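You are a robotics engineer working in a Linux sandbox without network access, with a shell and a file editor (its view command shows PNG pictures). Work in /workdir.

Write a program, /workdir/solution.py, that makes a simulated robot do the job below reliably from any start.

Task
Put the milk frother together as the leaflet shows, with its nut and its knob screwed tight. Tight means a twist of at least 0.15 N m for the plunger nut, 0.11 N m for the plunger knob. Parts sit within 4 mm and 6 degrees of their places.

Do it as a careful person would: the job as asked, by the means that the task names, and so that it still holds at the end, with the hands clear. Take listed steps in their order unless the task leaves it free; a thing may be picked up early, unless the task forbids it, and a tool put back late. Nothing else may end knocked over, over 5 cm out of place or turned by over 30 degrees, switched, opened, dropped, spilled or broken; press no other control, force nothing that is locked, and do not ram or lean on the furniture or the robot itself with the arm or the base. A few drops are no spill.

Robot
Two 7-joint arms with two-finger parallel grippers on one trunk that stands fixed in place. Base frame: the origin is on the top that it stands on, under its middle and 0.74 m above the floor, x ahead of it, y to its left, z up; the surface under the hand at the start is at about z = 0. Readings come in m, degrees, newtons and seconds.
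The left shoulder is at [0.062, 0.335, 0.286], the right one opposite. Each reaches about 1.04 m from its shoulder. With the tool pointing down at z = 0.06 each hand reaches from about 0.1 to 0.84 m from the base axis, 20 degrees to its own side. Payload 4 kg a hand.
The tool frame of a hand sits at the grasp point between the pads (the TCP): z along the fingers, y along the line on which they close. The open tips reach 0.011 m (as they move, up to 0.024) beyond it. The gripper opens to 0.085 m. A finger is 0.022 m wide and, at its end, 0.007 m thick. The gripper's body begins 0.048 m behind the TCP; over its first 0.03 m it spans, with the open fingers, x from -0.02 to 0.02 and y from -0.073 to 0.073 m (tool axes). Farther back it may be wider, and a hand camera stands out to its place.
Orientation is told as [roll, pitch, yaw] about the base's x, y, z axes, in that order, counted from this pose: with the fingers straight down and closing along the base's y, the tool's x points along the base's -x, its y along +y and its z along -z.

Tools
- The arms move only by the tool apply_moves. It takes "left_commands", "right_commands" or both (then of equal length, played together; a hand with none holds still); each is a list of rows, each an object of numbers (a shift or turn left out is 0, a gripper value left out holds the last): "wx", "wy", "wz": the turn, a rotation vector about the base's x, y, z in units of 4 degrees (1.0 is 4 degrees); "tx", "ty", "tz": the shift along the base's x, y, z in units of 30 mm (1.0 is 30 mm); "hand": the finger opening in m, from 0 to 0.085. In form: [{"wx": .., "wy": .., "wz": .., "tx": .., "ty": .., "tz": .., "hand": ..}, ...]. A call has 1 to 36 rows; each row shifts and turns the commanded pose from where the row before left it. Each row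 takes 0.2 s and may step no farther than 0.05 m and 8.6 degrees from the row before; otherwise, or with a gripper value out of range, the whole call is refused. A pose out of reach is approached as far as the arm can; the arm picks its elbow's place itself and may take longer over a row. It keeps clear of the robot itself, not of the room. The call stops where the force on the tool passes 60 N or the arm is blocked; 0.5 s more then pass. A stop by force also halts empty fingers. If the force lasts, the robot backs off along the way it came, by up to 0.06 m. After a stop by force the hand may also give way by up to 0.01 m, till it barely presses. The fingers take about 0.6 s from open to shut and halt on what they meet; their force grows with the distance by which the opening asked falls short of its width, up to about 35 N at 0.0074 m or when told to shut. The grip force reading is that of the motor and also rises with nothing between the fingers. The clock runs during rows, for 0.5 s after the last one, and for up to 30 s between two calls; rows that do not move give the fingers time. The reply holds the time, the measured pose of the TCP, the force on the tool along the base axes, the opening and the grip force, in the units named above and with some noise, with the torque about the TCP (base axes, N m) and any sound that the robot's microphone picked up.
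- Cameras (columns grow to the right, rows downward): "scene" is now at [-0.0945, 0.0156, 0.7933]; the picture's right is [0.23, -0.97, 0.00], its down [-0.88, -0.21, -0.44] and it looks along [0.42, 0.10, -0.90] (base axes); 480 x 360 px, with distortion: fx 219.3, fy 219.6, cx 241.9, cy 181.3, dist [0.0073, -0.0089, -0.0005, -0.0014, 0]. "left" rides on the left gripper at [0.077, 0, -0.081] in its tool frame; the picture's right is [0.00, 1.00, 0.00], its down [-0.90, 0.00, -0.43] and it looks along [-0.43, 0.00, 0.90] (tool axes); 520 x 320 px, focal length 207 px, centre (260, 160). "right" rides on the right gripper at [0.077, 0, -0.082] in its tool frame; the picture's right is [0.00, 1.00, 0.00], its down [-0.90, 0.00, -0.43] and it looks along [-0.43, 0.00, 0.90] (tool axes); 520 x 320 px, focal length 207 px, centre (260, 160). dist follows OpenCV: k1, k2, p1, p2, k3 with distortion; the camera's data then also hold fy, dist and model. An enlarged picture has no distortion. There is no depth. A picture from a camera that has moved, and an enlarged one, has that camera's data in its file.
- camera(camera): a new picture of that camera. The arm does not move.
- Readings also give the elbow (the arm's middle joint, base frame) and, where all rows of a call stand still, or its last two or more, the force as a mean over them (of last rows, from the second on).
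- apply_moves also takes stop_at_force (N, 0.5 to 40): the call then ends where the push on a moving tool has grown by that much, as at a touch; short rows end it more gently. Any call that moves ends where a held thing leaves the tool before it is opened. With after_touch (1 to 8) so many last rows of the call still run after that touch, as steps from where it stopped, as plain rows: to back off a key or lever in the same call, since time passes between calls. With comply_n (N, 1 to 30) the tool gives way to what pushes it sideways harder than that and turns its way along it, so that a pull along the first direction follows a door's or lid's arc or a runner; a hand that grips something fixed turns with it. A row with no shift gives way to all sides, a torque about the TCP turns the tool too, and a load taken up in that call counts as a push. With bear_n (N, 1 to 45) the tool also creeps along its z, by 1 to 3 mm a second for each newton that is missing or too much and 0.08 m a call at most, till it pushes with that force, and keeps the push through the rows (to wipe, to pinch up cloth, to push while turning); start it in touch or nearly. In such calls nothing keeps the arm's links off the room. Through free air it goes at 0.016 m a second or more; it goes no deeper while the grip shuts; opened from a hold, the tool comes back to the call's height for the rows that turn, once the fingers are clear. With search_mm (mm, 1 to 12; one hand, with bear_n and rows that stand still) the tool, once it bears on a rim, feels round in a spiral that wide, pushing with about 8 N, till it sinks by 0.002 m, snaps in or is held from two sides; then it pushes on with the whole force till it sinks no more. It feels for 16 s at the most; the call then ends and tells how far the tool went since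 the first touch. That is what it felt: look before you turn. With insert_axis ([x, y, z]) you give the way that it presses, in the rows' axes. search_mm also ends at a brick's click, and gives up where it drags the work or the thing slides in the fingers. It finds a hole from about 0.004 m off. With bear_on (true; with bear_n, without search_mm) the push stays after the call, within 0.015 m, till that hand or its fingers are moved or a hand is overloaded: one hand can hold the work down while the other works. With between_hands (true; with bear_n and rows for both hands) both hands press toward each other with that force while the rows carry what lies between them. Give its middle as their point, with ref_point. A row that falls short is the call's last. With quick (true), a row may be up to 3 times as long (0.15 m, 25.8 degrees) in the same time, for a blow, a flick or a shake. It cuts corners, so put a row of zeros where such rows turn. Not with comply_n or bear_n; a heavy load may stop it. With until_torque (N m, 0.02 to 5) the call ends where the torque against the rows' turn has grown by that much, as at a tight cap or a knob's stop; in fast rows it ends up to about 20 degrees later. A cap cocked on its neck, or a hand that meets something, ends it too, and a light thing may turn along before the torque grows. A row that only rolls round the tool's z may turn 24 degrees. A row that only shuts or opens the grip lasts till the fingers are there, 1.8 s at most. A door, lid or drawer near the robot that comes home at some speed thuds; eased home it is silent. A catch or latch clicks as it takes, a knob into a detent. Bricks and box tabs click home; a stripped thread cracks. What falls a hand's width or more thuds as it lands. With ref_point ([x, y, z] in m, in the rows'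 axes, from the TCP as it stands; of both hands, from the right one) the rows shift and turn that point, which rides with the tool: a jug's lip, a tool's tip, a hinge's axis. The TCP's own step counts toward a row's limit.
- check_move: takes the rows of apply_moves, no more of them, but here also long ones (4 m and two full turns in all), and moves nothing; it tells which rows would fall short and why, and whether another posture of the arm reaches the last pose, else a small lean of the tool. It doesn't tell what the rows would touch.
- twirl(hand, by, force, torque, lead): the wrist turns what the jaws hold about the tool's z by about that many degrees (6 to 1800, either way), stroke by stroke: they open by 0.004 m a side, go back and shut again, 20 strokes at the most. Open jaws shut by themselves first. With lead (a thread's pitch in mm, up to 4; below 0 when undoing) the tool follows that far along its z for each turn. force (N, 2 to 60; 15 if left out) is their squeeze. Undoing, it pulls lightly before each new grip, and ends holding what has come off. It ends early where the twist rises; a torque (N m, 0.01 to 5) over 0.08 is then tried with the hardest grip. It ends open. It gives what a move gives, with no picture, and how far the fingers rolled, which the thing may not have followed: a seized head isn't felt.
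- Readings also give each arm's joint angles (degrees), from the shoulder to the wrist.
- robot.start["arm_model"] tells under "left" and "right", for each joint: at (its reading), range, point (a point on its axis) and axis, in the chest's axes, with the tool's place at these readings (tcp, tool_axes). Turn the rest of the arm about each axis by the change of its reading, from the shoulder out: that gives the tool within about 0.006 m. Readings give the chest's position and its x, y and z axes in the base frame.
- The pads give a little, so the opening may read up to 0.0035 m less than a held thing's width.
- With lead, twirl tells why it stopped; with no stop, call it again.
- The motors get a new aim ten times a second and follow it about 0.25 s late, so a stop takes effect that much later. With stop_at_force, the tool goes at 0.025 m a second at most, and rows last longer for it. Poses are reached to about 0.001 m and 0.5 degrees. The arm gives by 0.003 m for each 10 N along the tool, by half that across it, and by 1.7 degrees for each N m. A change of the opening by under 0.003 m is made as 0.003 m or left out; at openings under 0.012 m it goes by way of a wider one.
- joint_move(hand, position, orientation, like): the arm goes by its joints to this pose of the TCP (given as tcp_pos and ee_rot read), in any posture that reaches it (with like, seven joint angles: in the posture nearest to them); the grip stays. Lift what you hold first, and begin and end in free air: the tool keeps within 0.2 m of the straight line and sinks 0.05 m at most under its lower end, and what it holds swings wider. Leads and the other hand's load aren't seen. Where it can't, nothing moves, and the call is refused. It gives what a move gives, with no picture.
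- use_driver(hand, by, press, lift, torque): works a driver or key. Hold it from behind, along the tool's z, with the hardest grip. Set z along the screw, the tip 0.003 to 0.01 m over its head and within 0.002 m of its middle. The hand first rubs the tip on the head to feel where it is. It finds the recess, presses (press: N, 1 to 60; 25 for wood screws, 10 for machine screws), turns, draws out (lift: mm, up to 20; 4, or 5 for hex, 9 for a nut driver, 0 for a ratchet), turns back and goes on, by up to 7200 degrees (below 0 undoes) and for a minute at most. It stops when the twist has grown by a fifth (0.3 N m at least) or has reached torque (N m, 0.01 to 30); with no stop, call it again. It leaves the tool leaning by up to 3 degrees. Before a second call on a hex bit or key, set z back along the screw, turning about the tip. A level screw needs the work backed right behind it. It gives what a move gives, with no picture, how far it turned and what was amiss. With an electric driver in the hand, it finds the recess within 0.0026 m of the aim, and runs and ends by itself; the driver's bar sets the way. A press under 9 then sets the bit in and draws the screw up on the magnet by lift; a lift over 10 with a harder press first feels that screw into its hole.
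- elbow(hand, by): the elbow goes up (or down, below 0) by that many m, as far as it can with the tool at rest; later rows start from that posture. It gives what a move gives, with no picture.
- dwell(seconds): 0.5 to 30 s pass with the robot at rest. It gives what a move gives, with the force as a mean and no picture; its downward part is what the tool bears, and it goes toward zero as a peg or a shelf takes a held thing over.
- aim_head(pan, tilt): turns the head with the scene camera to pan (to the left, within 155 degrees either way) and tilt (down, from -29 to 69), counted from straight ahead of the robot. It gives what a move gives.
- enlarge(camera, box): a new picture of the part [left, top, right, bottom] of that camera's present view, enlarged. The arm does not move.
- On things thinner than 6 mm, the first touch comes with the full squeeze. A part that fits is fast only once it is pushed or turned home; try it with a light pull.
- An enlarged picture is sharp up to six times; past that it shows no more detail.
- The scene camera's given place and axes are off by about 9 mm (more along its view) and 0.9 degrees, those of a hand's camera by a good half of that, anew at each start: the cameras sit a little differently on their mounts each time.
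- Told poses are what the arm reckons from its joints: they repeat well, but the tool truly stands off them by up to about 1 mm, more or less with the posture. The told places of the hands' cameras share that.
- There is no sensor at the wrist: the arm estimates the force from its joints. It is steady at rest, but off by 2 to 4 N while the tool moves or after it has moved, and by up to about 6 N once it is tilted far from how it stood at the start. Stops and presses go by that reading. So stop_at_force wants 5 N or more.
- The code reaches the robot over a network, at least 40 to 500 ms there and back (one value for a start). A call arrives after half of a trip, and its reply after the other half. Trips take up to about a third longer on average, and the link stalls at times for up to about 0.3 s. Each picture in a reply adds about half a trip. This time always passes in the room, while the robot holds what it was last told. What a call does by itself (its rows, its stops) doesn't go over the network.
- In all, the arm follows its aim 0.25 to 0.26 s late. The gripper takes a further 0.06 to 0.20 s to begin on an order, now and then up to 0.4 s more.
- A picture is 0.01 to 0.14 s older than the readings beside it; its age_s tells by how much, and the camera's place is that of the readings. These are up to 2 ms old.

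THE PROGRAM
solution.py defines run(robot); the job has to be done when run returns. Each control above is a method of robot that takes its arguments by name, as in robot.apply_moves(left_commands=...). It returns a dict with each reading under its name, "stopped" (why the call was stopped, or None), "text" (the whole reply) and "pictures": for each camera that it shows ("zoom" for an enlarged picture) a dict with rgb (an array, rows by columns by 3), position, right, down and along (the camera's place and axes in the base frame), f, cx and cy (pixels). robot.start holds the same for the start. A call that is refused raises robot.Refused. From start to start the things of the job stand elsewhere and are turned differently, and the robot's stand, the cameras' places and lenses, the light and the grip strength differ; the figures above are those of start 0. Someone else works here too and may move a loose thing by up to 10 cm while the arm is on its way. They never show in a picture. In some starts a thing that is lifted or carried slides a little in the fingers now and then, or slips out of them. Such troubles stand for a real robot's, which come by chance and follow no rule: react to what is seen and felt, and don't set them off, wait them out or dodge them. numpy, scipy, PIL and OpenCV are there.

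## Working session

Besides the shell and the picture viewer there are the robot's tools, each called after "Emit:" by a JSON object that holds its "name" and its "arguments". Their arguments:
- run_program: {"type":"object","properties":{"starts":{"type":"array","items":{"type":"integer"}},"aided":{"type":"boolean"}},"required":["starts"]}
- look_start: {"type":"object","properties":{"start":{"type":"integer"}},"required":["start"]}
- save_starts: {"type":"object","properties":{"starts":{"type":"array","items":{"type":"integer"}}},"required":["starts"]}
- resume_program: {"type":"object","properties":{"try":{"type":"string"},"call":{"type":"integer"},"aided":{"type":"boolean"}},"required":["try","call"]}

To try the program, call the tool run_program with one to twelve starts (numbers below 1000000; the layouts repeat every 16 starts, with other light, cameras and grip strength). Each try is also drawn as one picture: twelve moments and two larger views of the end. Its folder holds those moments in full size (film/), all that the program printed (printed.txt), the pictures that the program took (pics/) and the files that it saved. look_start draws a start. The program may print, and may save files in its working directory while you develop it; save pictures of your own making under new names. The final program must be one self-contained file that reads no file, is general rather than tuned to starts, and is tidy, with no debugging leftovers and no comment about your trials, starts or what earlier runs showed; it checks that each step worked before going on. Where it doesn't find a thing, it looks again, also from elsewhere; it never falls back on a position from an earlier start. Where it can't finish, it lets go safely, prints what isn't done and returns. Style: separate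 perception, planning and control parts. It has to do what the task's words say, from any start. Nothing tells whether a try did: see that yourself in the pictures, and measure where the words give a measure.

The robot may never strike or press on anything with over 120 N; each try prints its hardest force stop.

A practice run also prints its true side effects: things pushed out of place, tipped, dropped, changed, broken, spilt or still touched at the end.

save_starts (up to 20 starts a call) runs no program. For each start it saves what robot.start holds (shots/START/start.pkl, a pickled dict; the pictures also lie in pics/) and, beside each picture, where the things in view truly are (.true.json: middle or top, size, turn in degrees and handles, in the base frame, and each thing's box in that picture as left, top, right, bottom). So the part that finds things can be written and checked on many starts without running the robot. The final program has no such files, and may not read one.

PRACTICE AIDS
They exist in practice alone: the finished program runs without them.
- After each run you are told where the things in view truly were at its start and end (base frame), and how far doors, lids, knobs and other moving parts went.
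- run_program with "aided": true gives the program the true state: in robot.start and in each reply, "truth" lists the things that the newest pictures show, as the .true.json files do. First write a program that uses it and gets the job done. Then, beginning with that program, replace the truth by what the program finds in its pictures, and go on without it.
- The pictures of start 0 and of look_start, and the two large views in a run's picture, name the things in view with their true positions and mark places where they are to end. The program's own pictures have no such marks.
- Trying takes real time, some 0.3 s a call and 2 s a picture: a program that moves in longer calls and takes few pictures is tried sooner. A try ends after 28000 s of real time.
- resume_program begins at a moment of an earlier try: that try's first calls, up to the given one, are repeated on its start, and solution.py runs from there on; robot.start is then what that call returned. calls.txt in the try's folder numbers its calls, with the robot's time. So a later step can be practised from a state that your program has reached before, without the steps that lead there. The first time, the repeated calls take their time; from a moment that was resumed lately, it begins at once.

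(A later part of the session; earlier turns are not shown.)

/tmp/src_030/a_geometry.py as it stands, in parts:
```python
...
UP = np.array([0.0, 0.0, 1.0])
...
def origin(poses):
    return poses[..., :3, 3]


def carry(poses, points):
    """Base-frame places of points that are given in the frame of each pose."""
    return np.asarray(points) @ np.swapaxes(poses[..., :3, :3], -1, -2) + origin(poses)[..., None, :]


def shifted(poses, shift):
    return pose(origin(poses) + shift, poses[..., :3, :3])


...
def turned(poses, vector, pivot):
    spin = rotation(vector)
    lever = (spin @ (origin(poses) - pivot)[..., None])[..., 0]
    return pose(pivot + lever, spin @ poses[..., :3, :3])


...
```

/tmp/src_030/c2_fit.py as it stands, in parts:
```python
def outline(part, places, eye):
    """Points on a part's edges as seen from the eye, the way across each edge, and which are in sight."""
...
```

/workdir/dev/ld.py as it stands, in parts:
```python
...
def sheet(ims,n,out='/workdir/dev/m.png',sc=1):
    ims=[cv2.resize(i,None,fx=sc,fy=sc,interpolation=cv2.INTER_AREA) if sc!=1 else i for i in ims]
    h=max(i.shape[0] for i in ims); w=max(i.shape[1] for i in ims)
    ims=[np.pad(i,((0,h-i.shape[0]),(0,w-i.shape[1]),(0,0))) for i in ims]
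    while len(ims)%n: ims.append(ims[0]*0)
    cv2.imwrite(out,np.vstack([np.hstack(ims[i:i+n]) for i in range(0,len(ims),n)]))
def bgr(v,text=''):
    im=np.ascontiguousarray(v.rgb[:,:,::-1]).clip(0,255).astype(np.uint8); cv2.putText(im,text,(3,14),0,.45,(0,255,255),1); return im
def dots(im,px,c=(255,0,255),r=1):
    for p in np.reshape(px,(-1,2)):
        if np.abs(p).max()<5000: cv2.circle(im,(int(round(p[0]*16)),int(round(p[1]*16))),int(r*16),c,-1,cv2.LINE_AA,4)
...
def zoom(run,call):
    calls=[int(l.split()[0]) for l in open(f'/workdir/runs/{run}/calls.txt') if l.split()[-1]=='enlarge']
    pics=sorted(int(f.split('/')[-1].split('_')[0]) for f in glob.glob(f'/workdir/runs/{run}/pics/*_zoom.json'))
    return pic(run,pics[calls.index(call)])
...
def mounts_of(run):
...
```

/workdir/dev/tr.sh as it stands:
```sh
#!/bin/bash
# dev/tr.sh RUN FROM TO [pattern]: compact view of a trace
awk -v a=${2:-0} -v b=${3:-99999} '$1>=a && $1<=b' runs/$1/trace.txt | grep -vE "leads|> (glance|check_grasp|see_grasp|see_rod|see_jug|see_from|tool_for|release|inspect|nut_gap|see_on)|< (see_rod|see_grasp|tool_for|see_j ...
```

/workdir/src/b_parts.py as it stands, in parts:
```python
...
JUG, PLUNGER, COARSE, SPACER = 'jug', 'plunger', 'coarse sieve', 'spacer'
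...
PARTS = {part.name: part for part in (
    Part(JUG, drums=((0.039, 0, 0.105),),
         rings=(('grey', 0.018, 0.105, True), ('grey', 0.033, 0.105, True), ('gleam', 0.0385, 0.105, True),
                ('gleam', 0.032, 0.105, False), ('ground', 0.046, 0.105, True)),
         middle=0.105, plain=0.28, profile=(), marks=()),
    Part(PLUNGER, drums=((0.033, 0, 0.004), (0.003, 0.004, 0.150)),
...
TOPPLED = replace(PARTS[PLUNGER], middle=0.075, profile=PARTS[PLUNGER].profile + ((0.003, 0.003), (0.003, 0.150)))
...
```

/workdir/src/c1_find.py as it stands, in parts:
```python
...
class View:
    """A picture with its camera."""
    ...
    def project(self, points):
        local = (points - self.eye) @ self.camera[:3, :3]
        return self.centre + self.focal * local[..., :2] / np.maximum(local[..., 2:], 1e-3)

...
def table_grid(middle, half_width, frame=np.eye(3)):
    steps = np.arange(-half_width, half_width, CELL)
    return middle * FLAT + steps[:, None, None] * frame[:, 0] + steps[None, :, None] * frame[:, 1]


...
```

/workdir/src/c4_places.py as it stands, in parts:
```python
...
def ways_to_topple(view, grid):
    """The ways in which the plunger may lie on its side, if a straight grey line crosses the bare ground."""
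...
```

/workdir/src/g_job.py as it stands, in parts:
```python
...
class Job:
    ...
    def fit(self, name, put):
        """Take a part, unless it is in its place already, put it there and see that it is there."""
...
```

```bash
cd /workdir; sed -n 286,362p src/d_planning.py; W=200 dev/tr.sh 031_start76 45 130 | grep -vE "truth (coarse|fine|sieve|plunger nut)" | head -90
```

```text
        Returns, for each way, the posture halfway, the swept balls and the cost.
        """
        chain, joints, shoulder = self.arms[side].chain, self.arms[side].joints, np.arange(7) == 0
        vias = np.stack([(joints + ends) / 2, np.where(shoulder, ends, joints), np.where(shoulder, joints, ends)], 1)
        corners, share = vias[:, :, None], np.linspace(0.2, 1, 5)[:, None]
        legs = [joints + share * (corners - joints), corners + share * (ends[:, None, None] - corners)]
        swept = chain.balls(np.concatenate(legs, 2), hand)
        costs = (self.scene.risk(swept, ignore) + [0, 6, 6]
                 + shortfall(self.scene.room_to_things(swept).min(-1), 0.025, 0.005)
                 + shortfall(gap(swept, self.other(side).chain.column).min(-1), 0.07, 0.04))
        return vias, swept, costs + (shortfall(gap(swept, self.other(side).balls()).min(-1), 0.05) if past else 0)

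    def cheapest(self, sides, stations, costs, hand, ignore=(), swivels=(0,), extra=None, past=False):
        """The best of many routes, for one of these arms that goes by its joints to the route's start.

        `extra` adds costs by first postures and swept balls. With `past`, the other arm stays where it is.
        """
        stations = np.stack(np.broadcast_arrays(*stations)).reshape(len(stations), -1, 4, 4)
        if stations.shape[1] == 0:
            return None
        routes = route(*stations)
        balls = balls_at(routes, hand)
        costs = np.ravel(costs) + self.scene.risk(balls, ignore)
        plans = []
        for side in sides:
            chain, joints, column = self.arms[side].chain, self.arms[side].joints, self.other(side).chain.column
            rough = (costs + shortfall(gap(balls, chain.column).min(-1), 0.06, 0.025)
                     + shortfall(gap(balls, column).min(-1), 0.09, 0.04))
            short = np.argsort(rough)[:min(150, np.sum(rough < IMPOSSIBLE))]
            starts, index = chain.postures(routes[short, 0], swivels, joints) if len(short) else ([], [])
            if not len(index):
                continue
            index = short[index]
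            paths, through = chain.follow(routes[index], starts)
            swept = chain.balls(paths, hand)
            totals = (rough[index] + self.scene.risk(swept, ignore) + IMPOSSIBLE * ~through
                      + shortfall(gap(swept, column).min(-1), 0.07, 0.04)
                      + shortfall(chain.slack(paths).min(-1), 14, 2)
                      + np.abs(starts - joints).max(-1) / JOINT_SPEED + np.abs(starts[:, 2]) / 30
                      + (0 if extra is None else extra(starts, swept)))
            few = np.argsort(totals)[:24]
            vias, swings, tolls = self.transfers(side, starts[few], hand, ignore, past)
            rank, way = np.unravel_index(np.argmin(totals[few, None] + tolls), tolls.shape)
            best = few[rank]
            plans.append(Plan(side, stations[:, index[best]], starts[best], vias[rank, way] if way else None,
                              np.r_[swings[rank, way], swept[best]].reshape(-1, 4), totals[best] + tolls[rank, way]))
        return min((plan for plan in plans if plan.cost < IMPOSSIBLE), key=lambda plan: plan.cost, default=None)

    def rest(self, side, avoid):
        """A place, high up and near the arm's own foot, where it waits clear of the given balls."""
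        foot, hand = self.arms[side].chain.foot, hand_balls(self.arms[side].opening)
        places = np.array([foot + reach * heading(np.sign(foot[1]) * bearing) + height * UP
                           for bearing in (-50, -30, -10, 15, 35) for reach in (0.27, 0.36) for height in (0.3, 0.36)])
        return self.cheapest([side], [spun_round(pose(places, TOOL_DOWN), places, 60)], 0, hand, past=True,
                             extra=lambda _, swept: shortfall(gap(swept[:, -1], avoid), 0.13, 0.01))

    def look(self, sides, point, height):
        """A pose at that height from which the hand's camera looks down on a point."""
        tools = np.stack([aimed(pose(point, TOOL_DOWN), point, (ahead, 0, height - point[2]))
                          for ahead in (0.05, -0.02, -0.1)])
        return self.cheapest(sides, [spun_round(tools, point, 30)], np.tile([0, 1, 5], 12), hand_balls(0.085))

    def peer(self, sides):
        """A pose from which an empty hand looks down into the jug."""
        tip = origin(self.scene.things[JUG]) + (JUG_FLOOR + ROD_LENGTH) * UP
        return self.cheapest(sides, [spun_round(aimed(pose(tip, TOOL_DOWN), tip, ROD_IN_VIEW), tip, 30)], 0,
                             hand_balls(0.085))

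    def calibration(self, side):
        """Poses from which the hand's camera sees the jug's rim from several sides and distances."""
        rim = origin(self.scene.things[JUG]) + RIM_HEIGHT * UP
        stations = [spun_round(aimed(pose(rim, rotation(yaw * UP) @ TOOL_DOWN), rim, spot), rim)
                    for yaw, *spot in ((0, 0.04, 0, 0.185), (30, 0.06, 0, 0.1), (80, 0.04, 0.07, 0.1),
                                       (130, 0.04, -0.07, 0.1), (170, 0.04, 0, 0.155))]
        return self.cheapest([side], stations, 0, hand_balls(0.085))

 45 85.2  touch left 0.003 -> False | at [417.7 179.5 156.5] tilt 179.6 open 0.0255 grip 0.1 F [0.5 -1 0.3] Tz 0.07 q [21 22 -2 111 1 48 -83]
 46 86.5  grip left 0 | at [417.7 179.2 155.4] tilt 179.6 open 0.0053 grip 25.3 F [0.3 -1.2 0.2] Tz 0.01 q [21 22 -2 111 1 48 -83]
 47 89.7 * truth plunger [0.42, 0.18, 0.241] -136.0 [0.066, 0.066, 0.15]
 47 89.7  go left [418.3 179.7 310] tilt 180.0 | at [418.5 179.8 311.6] tilt 179.9 open 0.0053 grip 25.4 F [-1 0.1 -2.1] Tz -0.15 q [21 12 -2 93 0 76 -82]
 48 89.7 held plunger [419.5 181 165.9] tilt 0.4 in tool [1.3 0 145.7] tilt 179.6 moved [0.2 -0.4 -0.3] score 0.69 truth centre [0.42, 0.18, 0.241] yaw -136.0
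 48 89.7 start topple it Plan(left 4 [-38 19 0 115 -50 87 -39])
 49 94.3 * truth plunger [0.405, 0.232, 0.273] -107.0 [0.066, 0.066, 0.15]
 49 94.3  swing left [394.7 291.5 310] tilt 119.7 | at [394.8 291.6 310.1] tilt 119.9 open 0.0053 grip 25.8 F [1.6 -2 -1.8] Tz -0.03 q [-38 19 1 115 -50 87 -39]
 50 97.8 * truth plunger [0.405, 0.232, 0.079] -107.0 [0.066, 0.066, 0.15]
 50 97.8  go left [394.7 291.5 115.9] tilt 119.7 | at [394.7 291.3 116.1] tilt 119.7 open 0.0053 grip 25.0 F [2.2 -1.9 -0.7] Tz -0.03 q [-38 46 0 123 -57 66 -11]
 51 99.4 * truth plunger [0.395, 0.27, 0.028] 168.0 [0.066, 0.066, 0.15]
 51 99.4  grip left 0.085 | at [394.8 291.2 116.3] tilt 119.7 open 0.0851 grip 0.1 F [2.3 -1.9 0.2] Tz -0.07 q [-38 46 0 123 -57 66 -11]
 52 102.1  go left [381.7 364.2 310] tilt 119.7 | at [381.7 364.8 310] tilt 119.8 open 0.0851 grip 0.1 F [2.7 -3.2 -1.6] Tz -0.14 q [-44 24 6 108 -45 96 -35]
 52 102.1 TROUBLE toppled on purpose
 52 102.1 > let_go
 52 102.1 > lose plunger
 52 102.1 > peer
 52 102.1 start look into the jug Plan(right 1 [55 31 0 71 0 78 125])
 53 104.2  swing right [356.9 102.3 274] tilt 180.0 | at [356.4 102.6 274.1] tilt 179.9 open 0.0851 grip 0.0 F [0.8 -1 -0.1] Tz -0.03 q [55 31 -1 71 1 78 124]
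 54 104.2 rim [321.5 142.6 115] share 0.62 mount [0 0 -0] truth centre [0.336, 0.129, 0.063] yaw -135.0
 54 104.2 < peer -> right cpu 0.2
 54 104.2 > in_place right plunger
 55 104.2 standing rod end [318.5 137.2 14] moved [-2.9 -5.4 -0] score 0.17 truth centre [0.395, 0.27, 0.028] yaw 168.0
 55 104.2 TROUBLE the tip of the rod is not in view
 55 104.2 TROUBLE the tip of the rod is not in view
 55 104.2 < in_place -> False cpu 0.1
 55 104.2 < rest left array(34, 4) -> Plan(left 3 [-15 6 0 90 -0 84 -45]) cpu 0.1
 55 104.2 start rest Plan(left 3 [-15 6 0 90 -0 84 -45])
 56 108.4  swing left [407.7 423.2 360] tilt 180.0 | at [407.7 423 360.2] tilt 179.9 open 0.0851 grip 0.1 F [-0.2 -1 -0.6] Tz -0.02 q [-17 7 -3 90 0 84 -45]
 56 108.4 < rest right array(34, 4) -> Plan(right 1 [50 6 0 90 0 84 130]) cpu 0.1
 56 108.4 start rest Plan(right 1 [50 6 0 90 0 84 130])
 57 110.6  swing right [291.4 -54.2 360] tilt 180.0 | at [291.4 -54.7 360] tilt 179.7 open 0.0851 grip 0.0 F [1.2 0.7 -1.9] Tz -0.05 q [47 6 -3 90 0 84 130]
 57 110.6 > fit plunger .
 57 110.6 > pick plunger (left, right)
 57 110.6 > approach plunger (left, right)
 58 110.6 > see_toppled  array(315, 315, 3)
 58 110.6 < see_toppled -> True cpu 2.2
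 58 110.6 toppled [419 198.3 41.7] tilt 100.3 truth centre [0.395, 0.27, 0.028] yaw 168.0
 60 110.6 start reach the plunger Plan(left 19 [-35 30 0 89 -36 100 -59])
 61 120.6  swing left [423.3 363.1 310] tilt 127.8 | at [423.7 363 310] tilt 127.9 open 0.0851 grip 0.1 F [1.1 -1.4 -0.7] Tz -0.11 q [-34 30 1 89 -36 101 -59]
 62 122.1  grip left 0.026 | at [423.5 362.8 310] tilt 127.9 open 0.0255 grip 0.2 F [1.2 -1.4 -0.6] Tz -0.14 q [-34 30 1 89 -36 101 -59]
 63 122.1 > see_toppled  array(210, 210, 3)
 63 122.1 < see_toppled -> False cpu 0.8
 64 126.0  go left [423.3 363.1 93.3] tilt 127.8 | at [422.8 363.4 92.8] tilt 127.6 open 0.0255 grip 0.0 F [2.4 -0.7 0] Tz -0.13 q [-34 51 2 99 -38 76 -40]
 65 126.0 lying plunger [419.8 6.8 9.4] tilt 4.0 score 0.25 truth centre [0.395, 0.27, 0.028] yaw 168.0
 66 126.0 > see_toppled  array(200, 200, 3)
 66 126.0 < see_toppled -> True cpu 1.2
 66 126.0 toppled [402.3 423.1 41.7] tilt 98.1 truth centre [0.395, 0.27, 0.028] yaw 168.0
 67 131.4  go left [422.8 363.4 240] tilt 127.6 | at [423.3 363.2 240.5] tilt 127.7 open 0.0255 grip 0.0 F [2 -0.7 -0.4] Tz -0.32 q [-33 35 2 94 -36 92 -52]
 67 131.4 < rest left array(782, 4) -> Plan(left 2 [-35 6 0 90 -0 84 -85]) cpu 0.1
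 67 131.4 start make room Plan(left 2 [-35 6 0 90 -0 84 -85])
 68 135.3  swing left [354.9 536.5 360] tilt 180.0 | at [354.5 536.9 360.3] tilt 179.9 open 0.0255 grip 0.0 F [0.8 0.1 -1] Tz -0.13 q [-33 6 3 90 -0 84 -84]
 68 135.3 start reach the plunger Plan(right 20 [42 36 0 76 -56 53 70])
 69 139.3  swing right [413.3 260.7 310] tilt 130.0 | at [412.9 260.8 310] tilt 129.8 open 0.0851 grip 0.0 F [-3.1 2.6 -1.5] Tz -0.07 q [42 36 -0 77 -56 53 70]
 70 140.8  grip right 0.026 | at [413.4 260.8 309.7] tilt 129.8 open 0.0260 grip 0.1 F [-2.9 2.6 0.1] Tz 0.1 q [42 36 -0 76 -56 53 70]
 72 144.2  go right [413.3 260.7 99.6] tilt 130.0 | at [413.7 260.8 100] tilt 130.2 open 0.0260 grip 0.0 F [-3.1 1.3 -0.7] Tz -0.09 q [36 54 -11 87 -72 36 102]
 73 144.2 lying plunger [394.5 448.6 10] tilt 0.0 score 0.09 truth centre [0.395, 0.27, 0.028] yaw 168.0
 74 144.2 > see_toppled  array(200, 200, 3)
 74 144.2 < see_toppled -> True cpu 1.3
 74 144.2 toppled [399.8 207.7 32] tilt 100.1 truth centre [0.395, 0.27, 0.028] yaw 168.0
 75 148.7  go right [413.7 260.8 240] tilt 130.2 | at [413.3 261 240] tilt 130.2 open 0.0260 grip 0.0 F [-3.2 2 -0.2] Tz -0.06 q [40 40 -4 82 -60 46 80]
 75 148.7 < rest right array(782, 4) -> Plan(right 4 [50 -4 0 112 0 72 70]) cpu 0.2
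 75 148.7 start make room Plan(right 4 [50 -4 0 112 0 72 70])
 76 153.9  swing right [233.6 -123.2 300] tilt 180.0 | at [233.7 -123.4 300.3] tilt 179.7 open 0.0260 grip 0.0 F [0.1 0.3 -1] Tz -0.08 q [48 -4 -1 112 -0 72 71]
 76 153.9 start reach the plunger Plan(left 19 [-43 20 0 103 -38 92 -42])
 77 157.0  swing left [382.6 370.6 310] tilt 129.9 | at [382.5 370.1 309.4] tilt 129.9 open 0.0255 grip 0.1 F [1 -0.3 -0.4] Tz -0.04 q [-44 20 -2 104 -38 91 -42]
 78 157.9  grip left 0.026 | at [382.4 370.2 309.5] tilt 129.9 open 0.0255 grip 0.0 F [1 -0.3 -0.5] Tz -0.04 q [-44 20 -2 104 -38 91 -42]
 80 161.0  go left [382.6 370.6 86.8] tilt 129.9 | at [382 370.9 86.7] tilt 129.6 open 0.0255 grip 0.1 F [1.4 -1.7 -0.1] Tz -0.03 q [-44 46 -2 115 -42 63 -18]
 81 161.0 lying plunger [413.5 92.5 10] tilt 0.0 score 0.32 truth centre [0.395, 0.27, 0.028] yaw 168.0
 82 161.0 > see_toppled  array(200, 200, 3)
 82 161.0 < see_toppled -> True cpu 1.3
 82 161.0 toppled [380.6 428.2 41.9] tilt 96.9 truth centre [0.395, 0.27, 0.028] yaw 168.0
 83 166.9  go left [382 370.9 240] tilt 129.6 | at [382.3 370.3 240.6] tilt 129.7 open 0.0255 grip 0.0 F [1.9 -1.4 -0.6] Tz -0.16 q [-43 26 -0 109 -38 82 -34]
 83 166.9 < rest left array(782, 4) -> Plan(left 2 [-35 6 0 90 -0 84 -25]) cpu 0.2
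 83 166.9 start make room Plan(left 2 [-35 6 0 90 -0 84 -25])
 84 171.1  swing left [354.9 536.5 360] tilt 180.0 | at [354.9 536.4 360.1] tilt 179.8 open 0.0255 grip 0.1 F [0.6 -1.7 -1.6] Tz -0.1 q [-35 6 0 90 -0 84 -24]
 84 171.1 start reach the plunger Plan(right 19 [44 32 0 85 -62 45 91])
 85 175.1  swing right [397.7 262.3 310] tilt 128.1 | at [397.5 262.2 310.1] tilt 128.1 open 0.0260 grip 0.2 F [-3.7 2.9 0.3] Tz -0.12 q [43 32 -2 85 -61 44 91]
 86 176.0  grip right 0.026 | at [397.5 262 310.4] tilt 128.1 open 0.0260 grip 0.1 F [-4.1 2.9 0.3] Tz -0.17 q [43 32 -2 85 -61 44 91]
 88 179.4  go right [397.7 262.3 99.3] tilt 128.1 | at [397.4 262.6 98.5] tilt 128.2 open 0.0260 grip 0.0 F [-2 2.3 0.6] Tz 0.03 q [34 53 -15 94 -89 28 136]
 89 179.4 lying plunger [377.7 453.4 10] tilt 0.0 score 0.08 truth centre [0.395, 0.27, 0.028] yaw 168.0
 90 179.4 > see_toppled  array(200, 200, 3)
 90 179.4 < see_toppled -> False cpu 1.2
 90 179.4 > doubt plunger
 91 183.5  go right [397.4 262.6 240] tilt 128.2 | at [397.4 262.6 240.4] tilt 128.2 open 0.0260 grip 0.2 F [-3.9 0.4 0.7] Tz -0.18 q [40 37 -7 90 -68 37 104]
 92 183.5 > see_toppled  array(315, 315, 3)
 92 183.5 < see_toppled -> True cpu 1.9
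 92 183.5 toppled [426.3 200.7 32.6] tilt 100.8 truth centre [0.395, 0.27, 0.028] yaw 168.0
 94 183.5 < rest right array(782, 4) -> Plan(right 4 [50 -4 0 112 0 72 70]) cpu 0.1
 94 183.5 start make room Plan(right 4 [50 -4 0 112 0 72 70])
```

```bash
cd /workdir; cat > /tmp/v4.py <<'E'
exec(open('/workdir/dev/ld.py').read())
run='031_start76'
calls=[int(l.split()[0]) for l in open(f'/workdir/runs/{run}/calls.txt') if l.split()[-1]=='enlarge']
print([c for c in calls if 40<c<135])
ims=[]
for c in [c for c in calls if 48<c<110]:
    ims.append(bgr(View(zoom(run,c)),str(c)))
sheet(ims,4,sc=0.7)
E
python /tmp/v4.py
```

```text
[41, 43, 48, 54, 55, 58, 59, 60, 63, 65, 66, 71, 73, 74, 79, 81, 82, 87, 89, 90, 92, 93, 94, 98, 101, 103, 104, 109, 111, 112, 116, 118, 119, 125, 127, 128, 133]
```

View /workdir/dev/m.png

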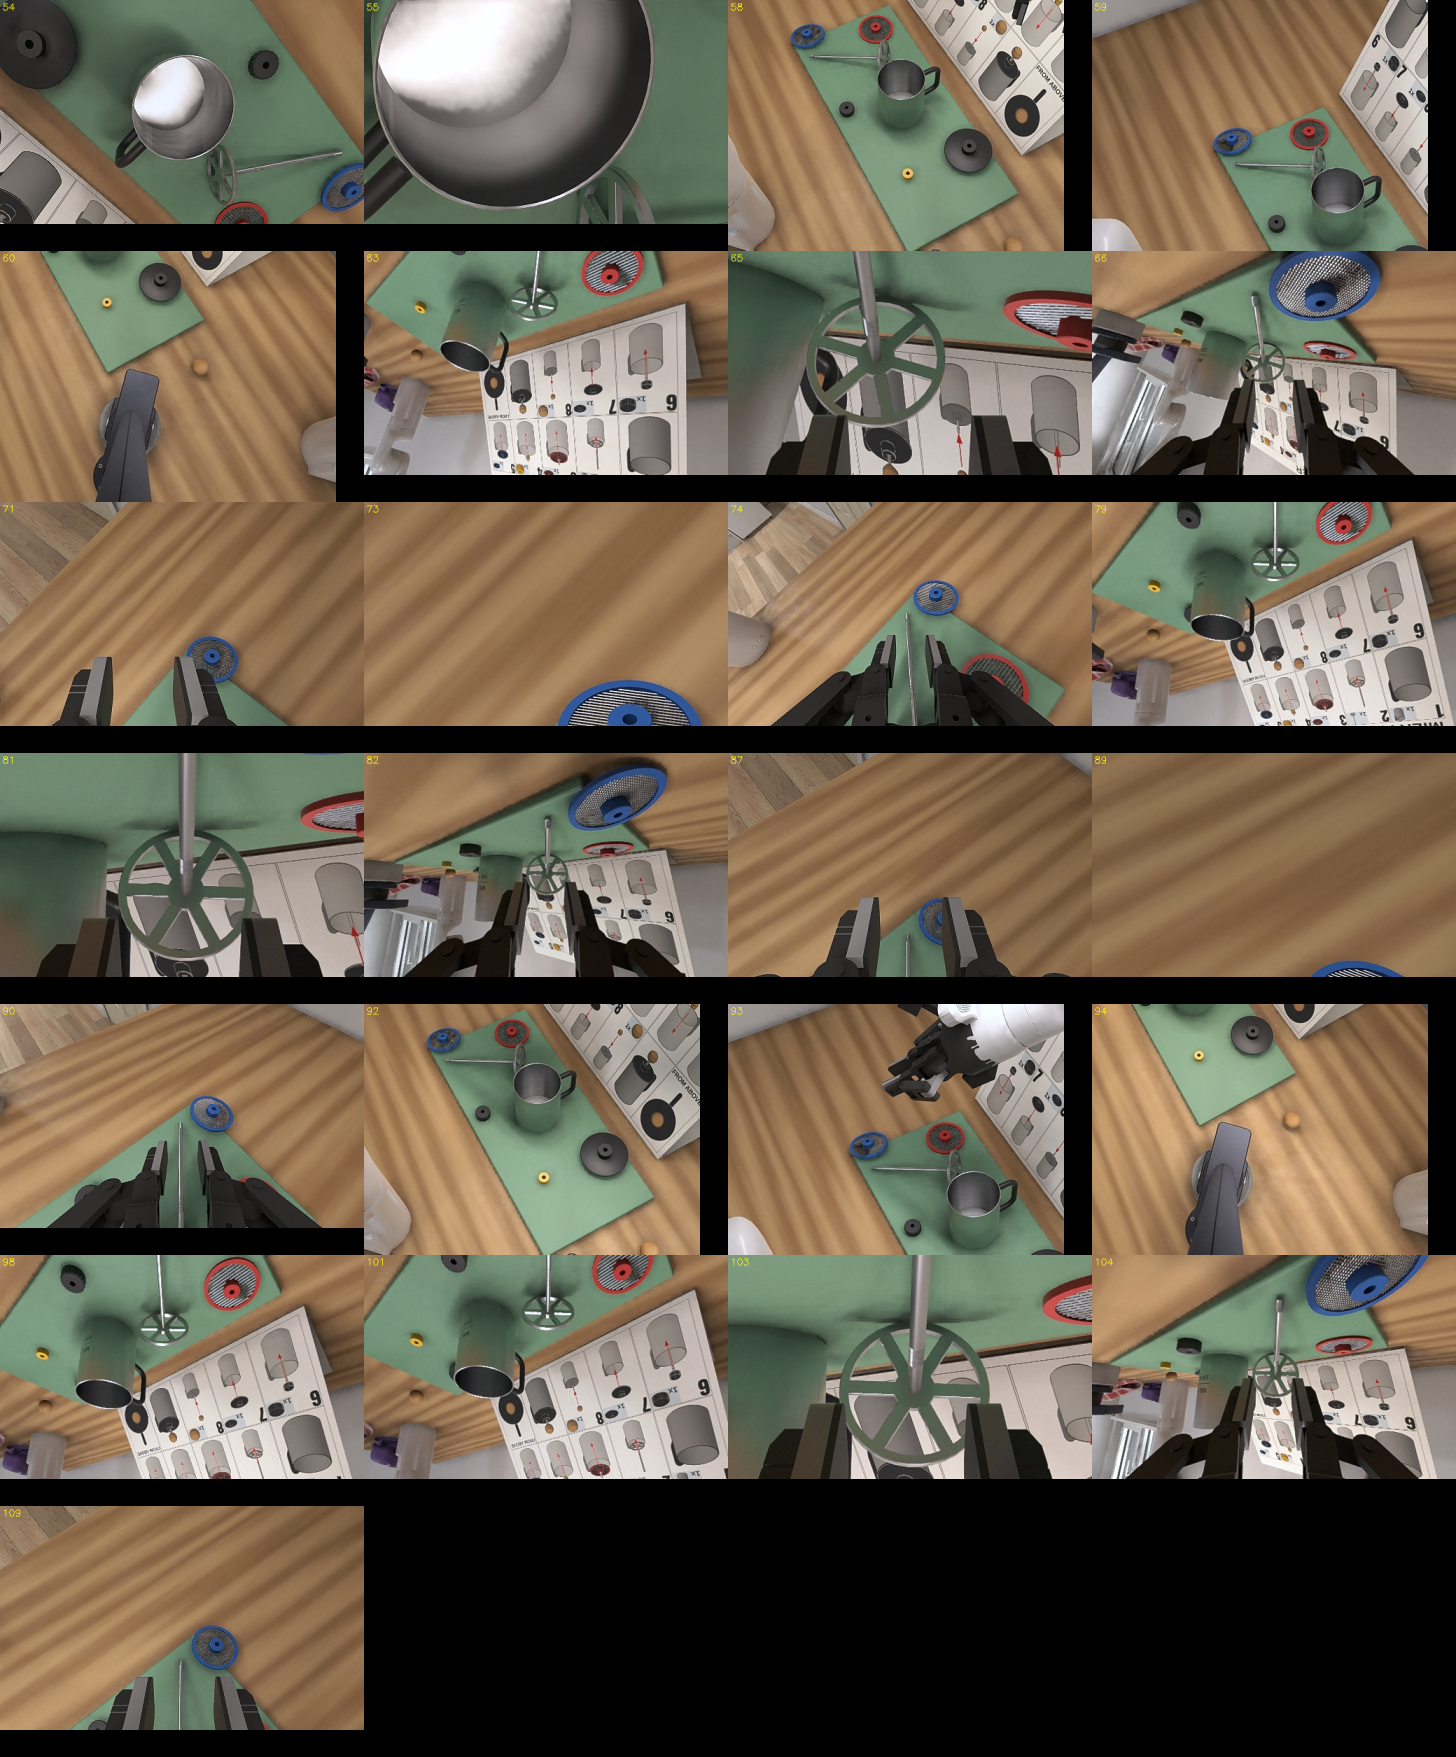

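```bash
cd /workdir; W=220 dev/tr.sh 031_start76 95 200 'toppled|held|truth plunger|TROUBLE|start |lying' | head -50; cat /tmp/v3.py; cat dev/trace.py | head -120
```

```text
 95 194.5 start reach the plunger Plan(left 21 [-38 19 0 101 -38 88 -48])
 98 198.3 > see_toppled  array(210, 210, 3)
 98 198.3 < see_toppled -> True cpu 1.2
 98 198.3 toppled [402.5 180 31.1] tilt 102.0 truth centre [0.395, 0.27, 0.028] yaw 168.0
 98 198.3 start reach the plunger Plan(left 184 [-38 16 0 107 -39 87 -46])
 103 206.6 lying plunger [411.4 93.2 10] tilt 0.0 score 0.27 truth centre [0.395, 0.27, 0.028] yaw 168.0
 104 206.6 > see_toppled  array(200, 200, 3)
 104 206.6 < see_toppled -> True cpu 1.2
 104 206.6 toppled [383.1 391.6 42.4] tilt 97.6 truth centre [0.395, 0.27, 0.028] yaw 168.0
 105 211.3 start make room Plan(left 2 [-35 6 0 90 -0 84 -25])
 106 215.4 start reach the plunger Plan(right 21 [45 31 0 79 -44 50 75])
 111 222.9 lying plunger [381.7 410.8 10] tilt 0.0 score 0.10 truth centre [0.395, 0.27, 0.028] yaw 168.0
 112 222.9 > see_toppled  array(200, 200, 3)
 112 222.9 < see_toppled -> True cpu 1.1
 112 222.9 toppled [402.7 196 31.5] tilt 99.9 truth centre [0.395, 0.27, 0.028] yaw 168.0
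 113 227.2 start reach the plunger Plan(left 19 [-42 19 0 105 -39 91 -43])
 118 235.1 lying plunger [412.4 94.5 10] tilt 0.0 score 0.29 truth centre [0.395, 0.27, 0.028] yaw 168.0
 119 235.1 > see_toppled  array(200, 200, 3)
 119 235.1 < see_toppled -> True cpu 1.3
 119 235.1 toppled [385 399.2 41.7] tilt 97.3 truth centre [0.395, 0.27, 0.028] yaw 168.0
 120 239.8 TROUBLE no way was found to take the plunger
 120 239.8 TROUBLE no way was found to take the plunger
 120 239.8 TROUBLE no way was found to take the plunger
 120 239.8 start rest Plan(left 2 [-15 6 0 90 -0 84 -45])
 121 242.9 start rest Plan(right 3 [50 -4 0 112 0 72 70])
 122 246.5 start reach the plunger Plan(right 21 [40 41 0 62 -46 68 66])
 127 255.4 lying plunger [376.1 417 10] tilt 0.0 score 0.09 truth centre [0.395, 0.27, 0.028] yaw 168.0
 128 255.4 > see_toppled  array(200, 200, 3)
 128 255.4 < see_toppled -> True cpu 1.1
 128 255.4 toppled [402.1 196.2 41.5] tilt 103.6 truth centre [0.395, 0.27, 0.028] yaw 168.0
 129 259.5 start make room Plan(right 3 [50 8 0 99 0 73 70])
 130 263.6 start reach the plunger Plan(left 21 [-41 18 0 105 -38 90 -44])
 135 270.7 lying plunger [419.8 39.1 9.5] tilt 7.1 score 0.42 truth centre [0.395, 0.27, 0.028] yaw 168.0
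 136 273.3 start reach the plunger Plan(right 1 [40 23 0 77 -6 75 84])
 141 279.5 lying plunger [420.1 38 0] tilt 0.0 score 0.10 truth centre [0.395, 0.27, 0.028] yaw 168.0
 142 279.5 > see_toppled  array(200, 200, 3)
 142 279.5 < see_toppled -> False cpu 1.0
 144 282.5 > see_toppled  array(315, 315, 3)
 144 282.5 < see_toppled -> True cpu 1.5
 144 282.5 toppled [418.5 198.1 41.8] tilt 100.4 truth centre [0.395, 0.27, 0.028] yaw 168.0
 146 282.5 start reach the plunger Plan(left 17 [-48 14 0 114 -45 85 -26])
 149 290.9 > see_toppled  array(210, 210, 3)
 149 290.9 < see_toppled -> False cpu 0.7
 151 294.8 lying plunger [463.7 -51.8 0] tilt 2.8 score 0.17 truth centre [0.395, 0.27, 0.028] yaw 168.0
 152 294.8 > see_toppled  array(200, 200, 3)
 152 294.8 < see_toppled -> True cpu 1.1
 152 294.8 toppled [379.8 418.9 40.7] tilt 96.4 truth centre [0.395, 0.27, 0.028] yaw 168.0
 153 299.0 start make room Plan(left 3 [-35 6 0 90 -0 84 -25])
 154 303.5 start reach the plunger Plan(right 19 [45 32 0 80 -50 48 80])
 159 310.9 lying plunger [377.3 439.1 10.1] tilt 4.0 score 0.08 truth centre [0.395, 0.27, 0.028] yaw 168.0
exec(open('/workdir/dev/ld.py').read())
np.set_printoptions(precision=3,suppress=True)
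def line(view,grid):
    grid, bearings = grid + 0.025 * UP, np.arange(0, 180, 2)
    grey, ground = (view.sample(view.kinds[kind], grid) for kind in ('grey', 'ground'))
    return max((line_mean(grey, b, 0) * line_mean(ground, b, -0.009)* line_mean(ground, b, 0.009)).max() for b in bearings)
def tp(v,g):
    gs=ways_to_topple(v,g); gs=gs[v.shows(carry(gs,[0*UP,.15*UP])).all(-1)]
    return toppled_place(v,gs) if len(gs) else (np.eye(4),0)
run='030_start52'
M=mounts_of(run)
for n in (72,73,74,77,78,80,81,84,85,89,90):
    v=View(pic(run,n)) if n<75 else View(pic(run,n),M['left' if n<88 else 'right'])
    g=table_grid(np.array([.26,.2,0]),.25)
    print(n,round(line(v,g),2),round(tp(v,g)[1],2))
for run in ['029_start%d'%k for k in (32,35,36,37,40,41,42,43,44,45,46,47)]:
    out=[]
    T=trace(run)
    gl=[(int(l[:4])+1,l) for l in T if '> glance' in l][:9]
    for c,l in gl:
        v=View(zoom(run,c)); p=vec(re.search(r'\[(.*?)\]',l).group(1)); g=table_grid(p,.7*float(l.split()[-1]))
        s=line(v,g); out.append('%.2f/%.2f'%(s,tp(v,g)[1] if s>.2 else 0))
    print(run,*out)


# ---- development trace (never part of the final program)
import time as _time, traceback as _tb, pickle as _pickle
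np.set_printoptions(precision=4, suppress=True, linewidth=200)
_TN = {'frother jug': JUG, 'plunger': PLUNGER, 'coarse sieve': COARSE, 'fine sieve': FINE, 'sieve spacer': SPACER,
       'frother lid': LID, 'plunger nut': NUT, 'plunger knob': KNOB}
_S = dict(n=0, t=0.0, depth=0, truth={}, f=None, pics=[], link=None, seen=set())


def _log(*a):
    if _S['f'] is None:
        _S['f'] = open('trace.txt', 'w')
    print('%4d %6.1f ' % (_S['n'], _S['t']) + '  ' * _S['depth'] + ' '.join(str(x) for x in a), file=_S['f'], flush=True)


def _pose(T):
    return '%s tilt %.1f' % ((origin(T) * 1000).round(1), angle(T[:3, 2], UP))


def _brief(x):
    if isinstance(x, View):
        return '.'
    if isinstance(x, np.ndarray):
        return _pose(x) if x.shape == (4, 4) else str((x * 1000).round(1)) if x.shape == (3,) else 'array%s' % (x.shape,)
    if isinstance(x, (float, np.floating)):
        return '%.4g' % x
    if isinstance(x, (tuple, list)):
        return '(' + ', '.join(_brief(y) for y in x) + ')'
    if isinstance(x, Arm):
        return x.side
    if isinstance(x, Part):
        return 'rod end' if x is ROD_END else x.name
    if isinstance(x, Plan):
        return 'Plan(%s %.0f %s%s)' % (x.side, x.cost, x.joints.round(), '' if x.via is None else ' via')
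    if isinstance(x, (str, bool, int, np.bool_)) or x is None:
        return str(x)
    return '.'


_call = Link.call


def _traced_call(self, control, **k):
    r = _call(self, control, **k)
    _S['n'] += 1
    _S['t'] = r.get('time', _S['t'])
    _S['link'] = self
    tr = r.get('truth')
    if tr:
        for t in (tr['things'] if isinstance(tr, dict) else tr):
            if 'yaw' not in t or 'centre' not in t:
                continue
            old = _S['truth'].get(t['name'])
            _S['truth'][t['name']] = t
            if old is None or length(np.array(old['centre']) - t['centre']) > 0.0015 or abs(old['yaw'] - t['yaw']) > 1.5:
                _log('      * truth', t['name'], t['centre'], t['yaw'], t['size'])
    if r.get('stopped') or r.get('sound') or 'sound' in r.get('text', '').lower():
        side = next((s for s in SIDES if s + '_commands' in k), k.get('hand', 'left'))
        _log('   ! stopped:', r.get('stopped'), '| z %.4f' % r[side + '_tcp_pos'][2], 'F', r[side + '_wrist_force'],
             [l for l in r['text'].split('\n') if 'sound' in l.lower()])
    return r


Link.call = _traced_call


def _wrap(cls, name, quiet=False):
    f = getattr(cls, name)

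    def g(self, *a, **k):
        if not quiet:
            _log('>', name, *[_brief(x) for x in a])
        _S['depth'] += 1
        t0 = _time.process_time()
        try:
            r = f(self, *a, **k)
        except Trouble as e:
            _log('TROUBLE', e)
            raise
        finally:
            _S['depth'] -= 1
        if isinstance(self, Arm):
            _log('.', name, self.side, *[_brief(x) for x in a[-1:]], '->', _brief(r), '| at', _pose(self.pose), 'open %.4f' % self.opening,
                 'grip', self.reading('grip_force'), 'F', self.reading('wrist_force'), 'Tz', self.reading('torque')[2], 'q', self.joints.round())
        elif r is not None or quiet:
            _log('<', name, *([_brief(x) for x in a] if quiet else []), '->', _brief(r), 'cpu %.1f' % (_time.process_time() - t0))
        return r
    setattr(cls, name, g)


for _n in [n for n in vars(Job) if not n.startswith('_') and n not in ('steps', 'well_held', 'best_pick', 'grip_nut') and callable(getattr(Job, n))]:
    _wrap(Job, _n)
for _n in [n for n in vars(Lookout) if n.startswith(('see_', 'inspect', 'visit', 'lose', 'check_lead', 'calibrate', 'doubt', 'survey', 'glance', 'nut_gap', 'in_place', 'peer'))]:
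    _wrap(Lookout, _n)
for _n in ('go', 'touch', 'swing', 'grip', 'spin', 'upthrust', 'twist'):
    _wrap(Arm, _n, True)
for _n in ('rest', 'workplace'):
    _wrap(Planner, _n, True)
_start = Rig.start


def _traced_start(self, plan, task):
    _log('start', task, _brief(plan))
    return _start(self, plan, task)


Rig.start = _traced_start
_glance = Lookout.glance


def _traced_glance(self, *a):
    _glance(self, *a)
    _log('     leads', {n: [(round(float(s), 2), (m[:2] * 1000).round().astype(int).tolist()) for s, m in sorted(l, key=lambda x: -x[0])[:2]]
                        for n, l in self.leads.items()})


Lookout.glance = _traced_glance
```

```bash
cd /workdir; cat > /tmp/v5.py <<'E'
exec(open('/workdir/dev/ld.py').read())
np.set_printoptions(precision=3,suppress=True)
run='031_start76'
M=mounts_of(run)
def best(v,gs):
    if not len(gs): return None,0,0
    pl,sc=fit([v],TOPPLED,np.array(gs),np.diag([.003,.003,.001]),1.5,.004)
    p=pl[sc.argmax()]
    w=fit([v],PARTS[PLUNGER],p[None],np.diag([.0003]*3),.2,.001)[1][0]
    return p,sc.max(),w
def near(p):
    mid=carry(p,[.075*UP])[0]
    return shifted(turned(p,np.outer((-6,0,6),UP),mid)[:,None],table_grid(0*UP,.02)[::3,::3].reshape(-1,3)+[.002,.002,0]).reshape(-1,4,4)
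def show(t,r):
    p,s,w=r
    return f'{t} none' if p is None else f'{t} wheel {(origin(p)*1e3).round()} tip {(carry(p,[.15*UP])[0]*1e3).round()} s {s:.2f} w {w:.2f}'
v=View(zoom(run,58)); k=best(v,ways_to_topple(v,table_grid(np.array([.4,.1,0]),.31))); print(show('58',k)); known=k[0]
ims=[]
for c,side in ((92,0),(144,0),(54,'right'),(63,'left'),(66,'left'),(74,'right'),(79,'left'),(82,'left'),(90,'right'),(98,'left'),(101,'left'),(104,'left'),(112,'right'),(119,'left'),(149,'left'),(152,'left')):
    v=View(zoom(run,c),M[side]) if side else View(zoom(run,c))
    g=table_grid(origin(known),.2)
    t0=time.time(); r=best(v,near(known)); t=time.time()-t0
    print(c,show('search',best(v,ways_to_topple(v,g))),'|',show('near',r),'%.1fs'%t)
    im=bgr(v,str(c)); pts,_,sn=outline(TOPPLED,r[0][None],v.eye); dots(im,v.project(pts[sn])); ims.append(im)
sheet(ims,4,sc=.8)
E
python /tmp/v5.py
```

```text
58 wheel [419. 198.  42.] tip [404. 345.  15.] s 0.42 w 0.46
92 search wheel [419. 200.  43.] tip [410. 345.   6.] s 0.42 w 0.38 | near wheel [420. 198.  42.] tip [404. 345.  15.] s 0.40 w 0.44 0.4s
144 search wheel [418. 198.  42.] tip [404. 345.  15.] s 0.44 w 0.45 | near wheel [418. 198.  42.] tip [404. 345.  15.] s 0.45 w 0.45 0.5s
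54 search wheel [406. 199.  32.] tip [387. 346.   7.] s 0.49 w 0.52 | near wheel [401. 198.  41.] tip [386. 345.  15.] s 0.47 w 0.54 0.6s
63 search none | near wheel [402. 198.  43.] tip [386. 345.  14.] s 0.54 w 0.57 0.5s
66 search wheel [401. 419.  42.] tip [393. 271.  21.] s 0.38 w 0.27 | near wheel [402. 199.  43.] tip [388. 346.  13.] s 0.61 w 0.65 0.5s
74 search wheel [399. 207.  32.] tip [385. 355.   6.] s 0.33 w 0.27 | near wheel [423. 192.  42.] tip [423. 340.  15.] s 0.43 w 0.00 0.5s
79 search wheel [396. 271.  33.] tip [410. 124.   8.] s 0.27 w 0.11 | near wheel [402. 198.  43.] tip [387. 344.  14.] s 0.54 w 0.59 0.5s
82 search wheel [380. 416.  32.] tip [396. 268.  15.] s 0.39 w 0.24 | near wheel [402. 199.  43.] tip [388. 345.  14.] s 0.63 w 0.67 0.5s
90 search wheel [396. 223.  42.] tip [382. 369.  15.] s 0.25 w 0.22 | near wheel [403. 195.  42.] tip [387. 342.  14.] s 0.45 w 0.00 0.6s
98 search wheel [403. 189.  41.] tip [384. 331.  -4.] s 0.32 w 0.33 | near wheel [402. 198.  43.] tip [386. 345.  14.] s 0.50 w 0.55 0.5s
101 search none | near wheel [402. 198.  43.] tip [386. 345.  14.] s 0.53 w 0.57 0.6s
104 search wheel [378. 394.  42.] tip [396. 247.  21.] s 0.39 w 0.23 | near wheel [402. 201.  43.] tip [388. 347.  14.] s 0.58 w 0.61 0.5s
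112 search wheel [403. 196.  32.] tip [387. 343.   6.] s 0.56 w 0.57 | near wheel [426. 204.  42.] tip [409. 351.  14.] s 0.46 w 0.55 0.6s
119 search wheel [379. 418.  33.] tip [395. 270.  18.] s 0.45 w 0.41 | near wheel [402. 200.  43.] tip [388. 346.  13.] s 0.62 w 0.63 0.5s
149 search none | near wheel [402. 199.  43.] tip [387. 345.  14.] s 0.52 w 0.56 0.6s
152 search wheel [383. 395.  41.] tip [399. 248.  22.] s 0.38 w 0.25 | near wheel [402. 201.  43.] tip [388. 348.  14.] s 0.57 w 0.61 0.5s
```

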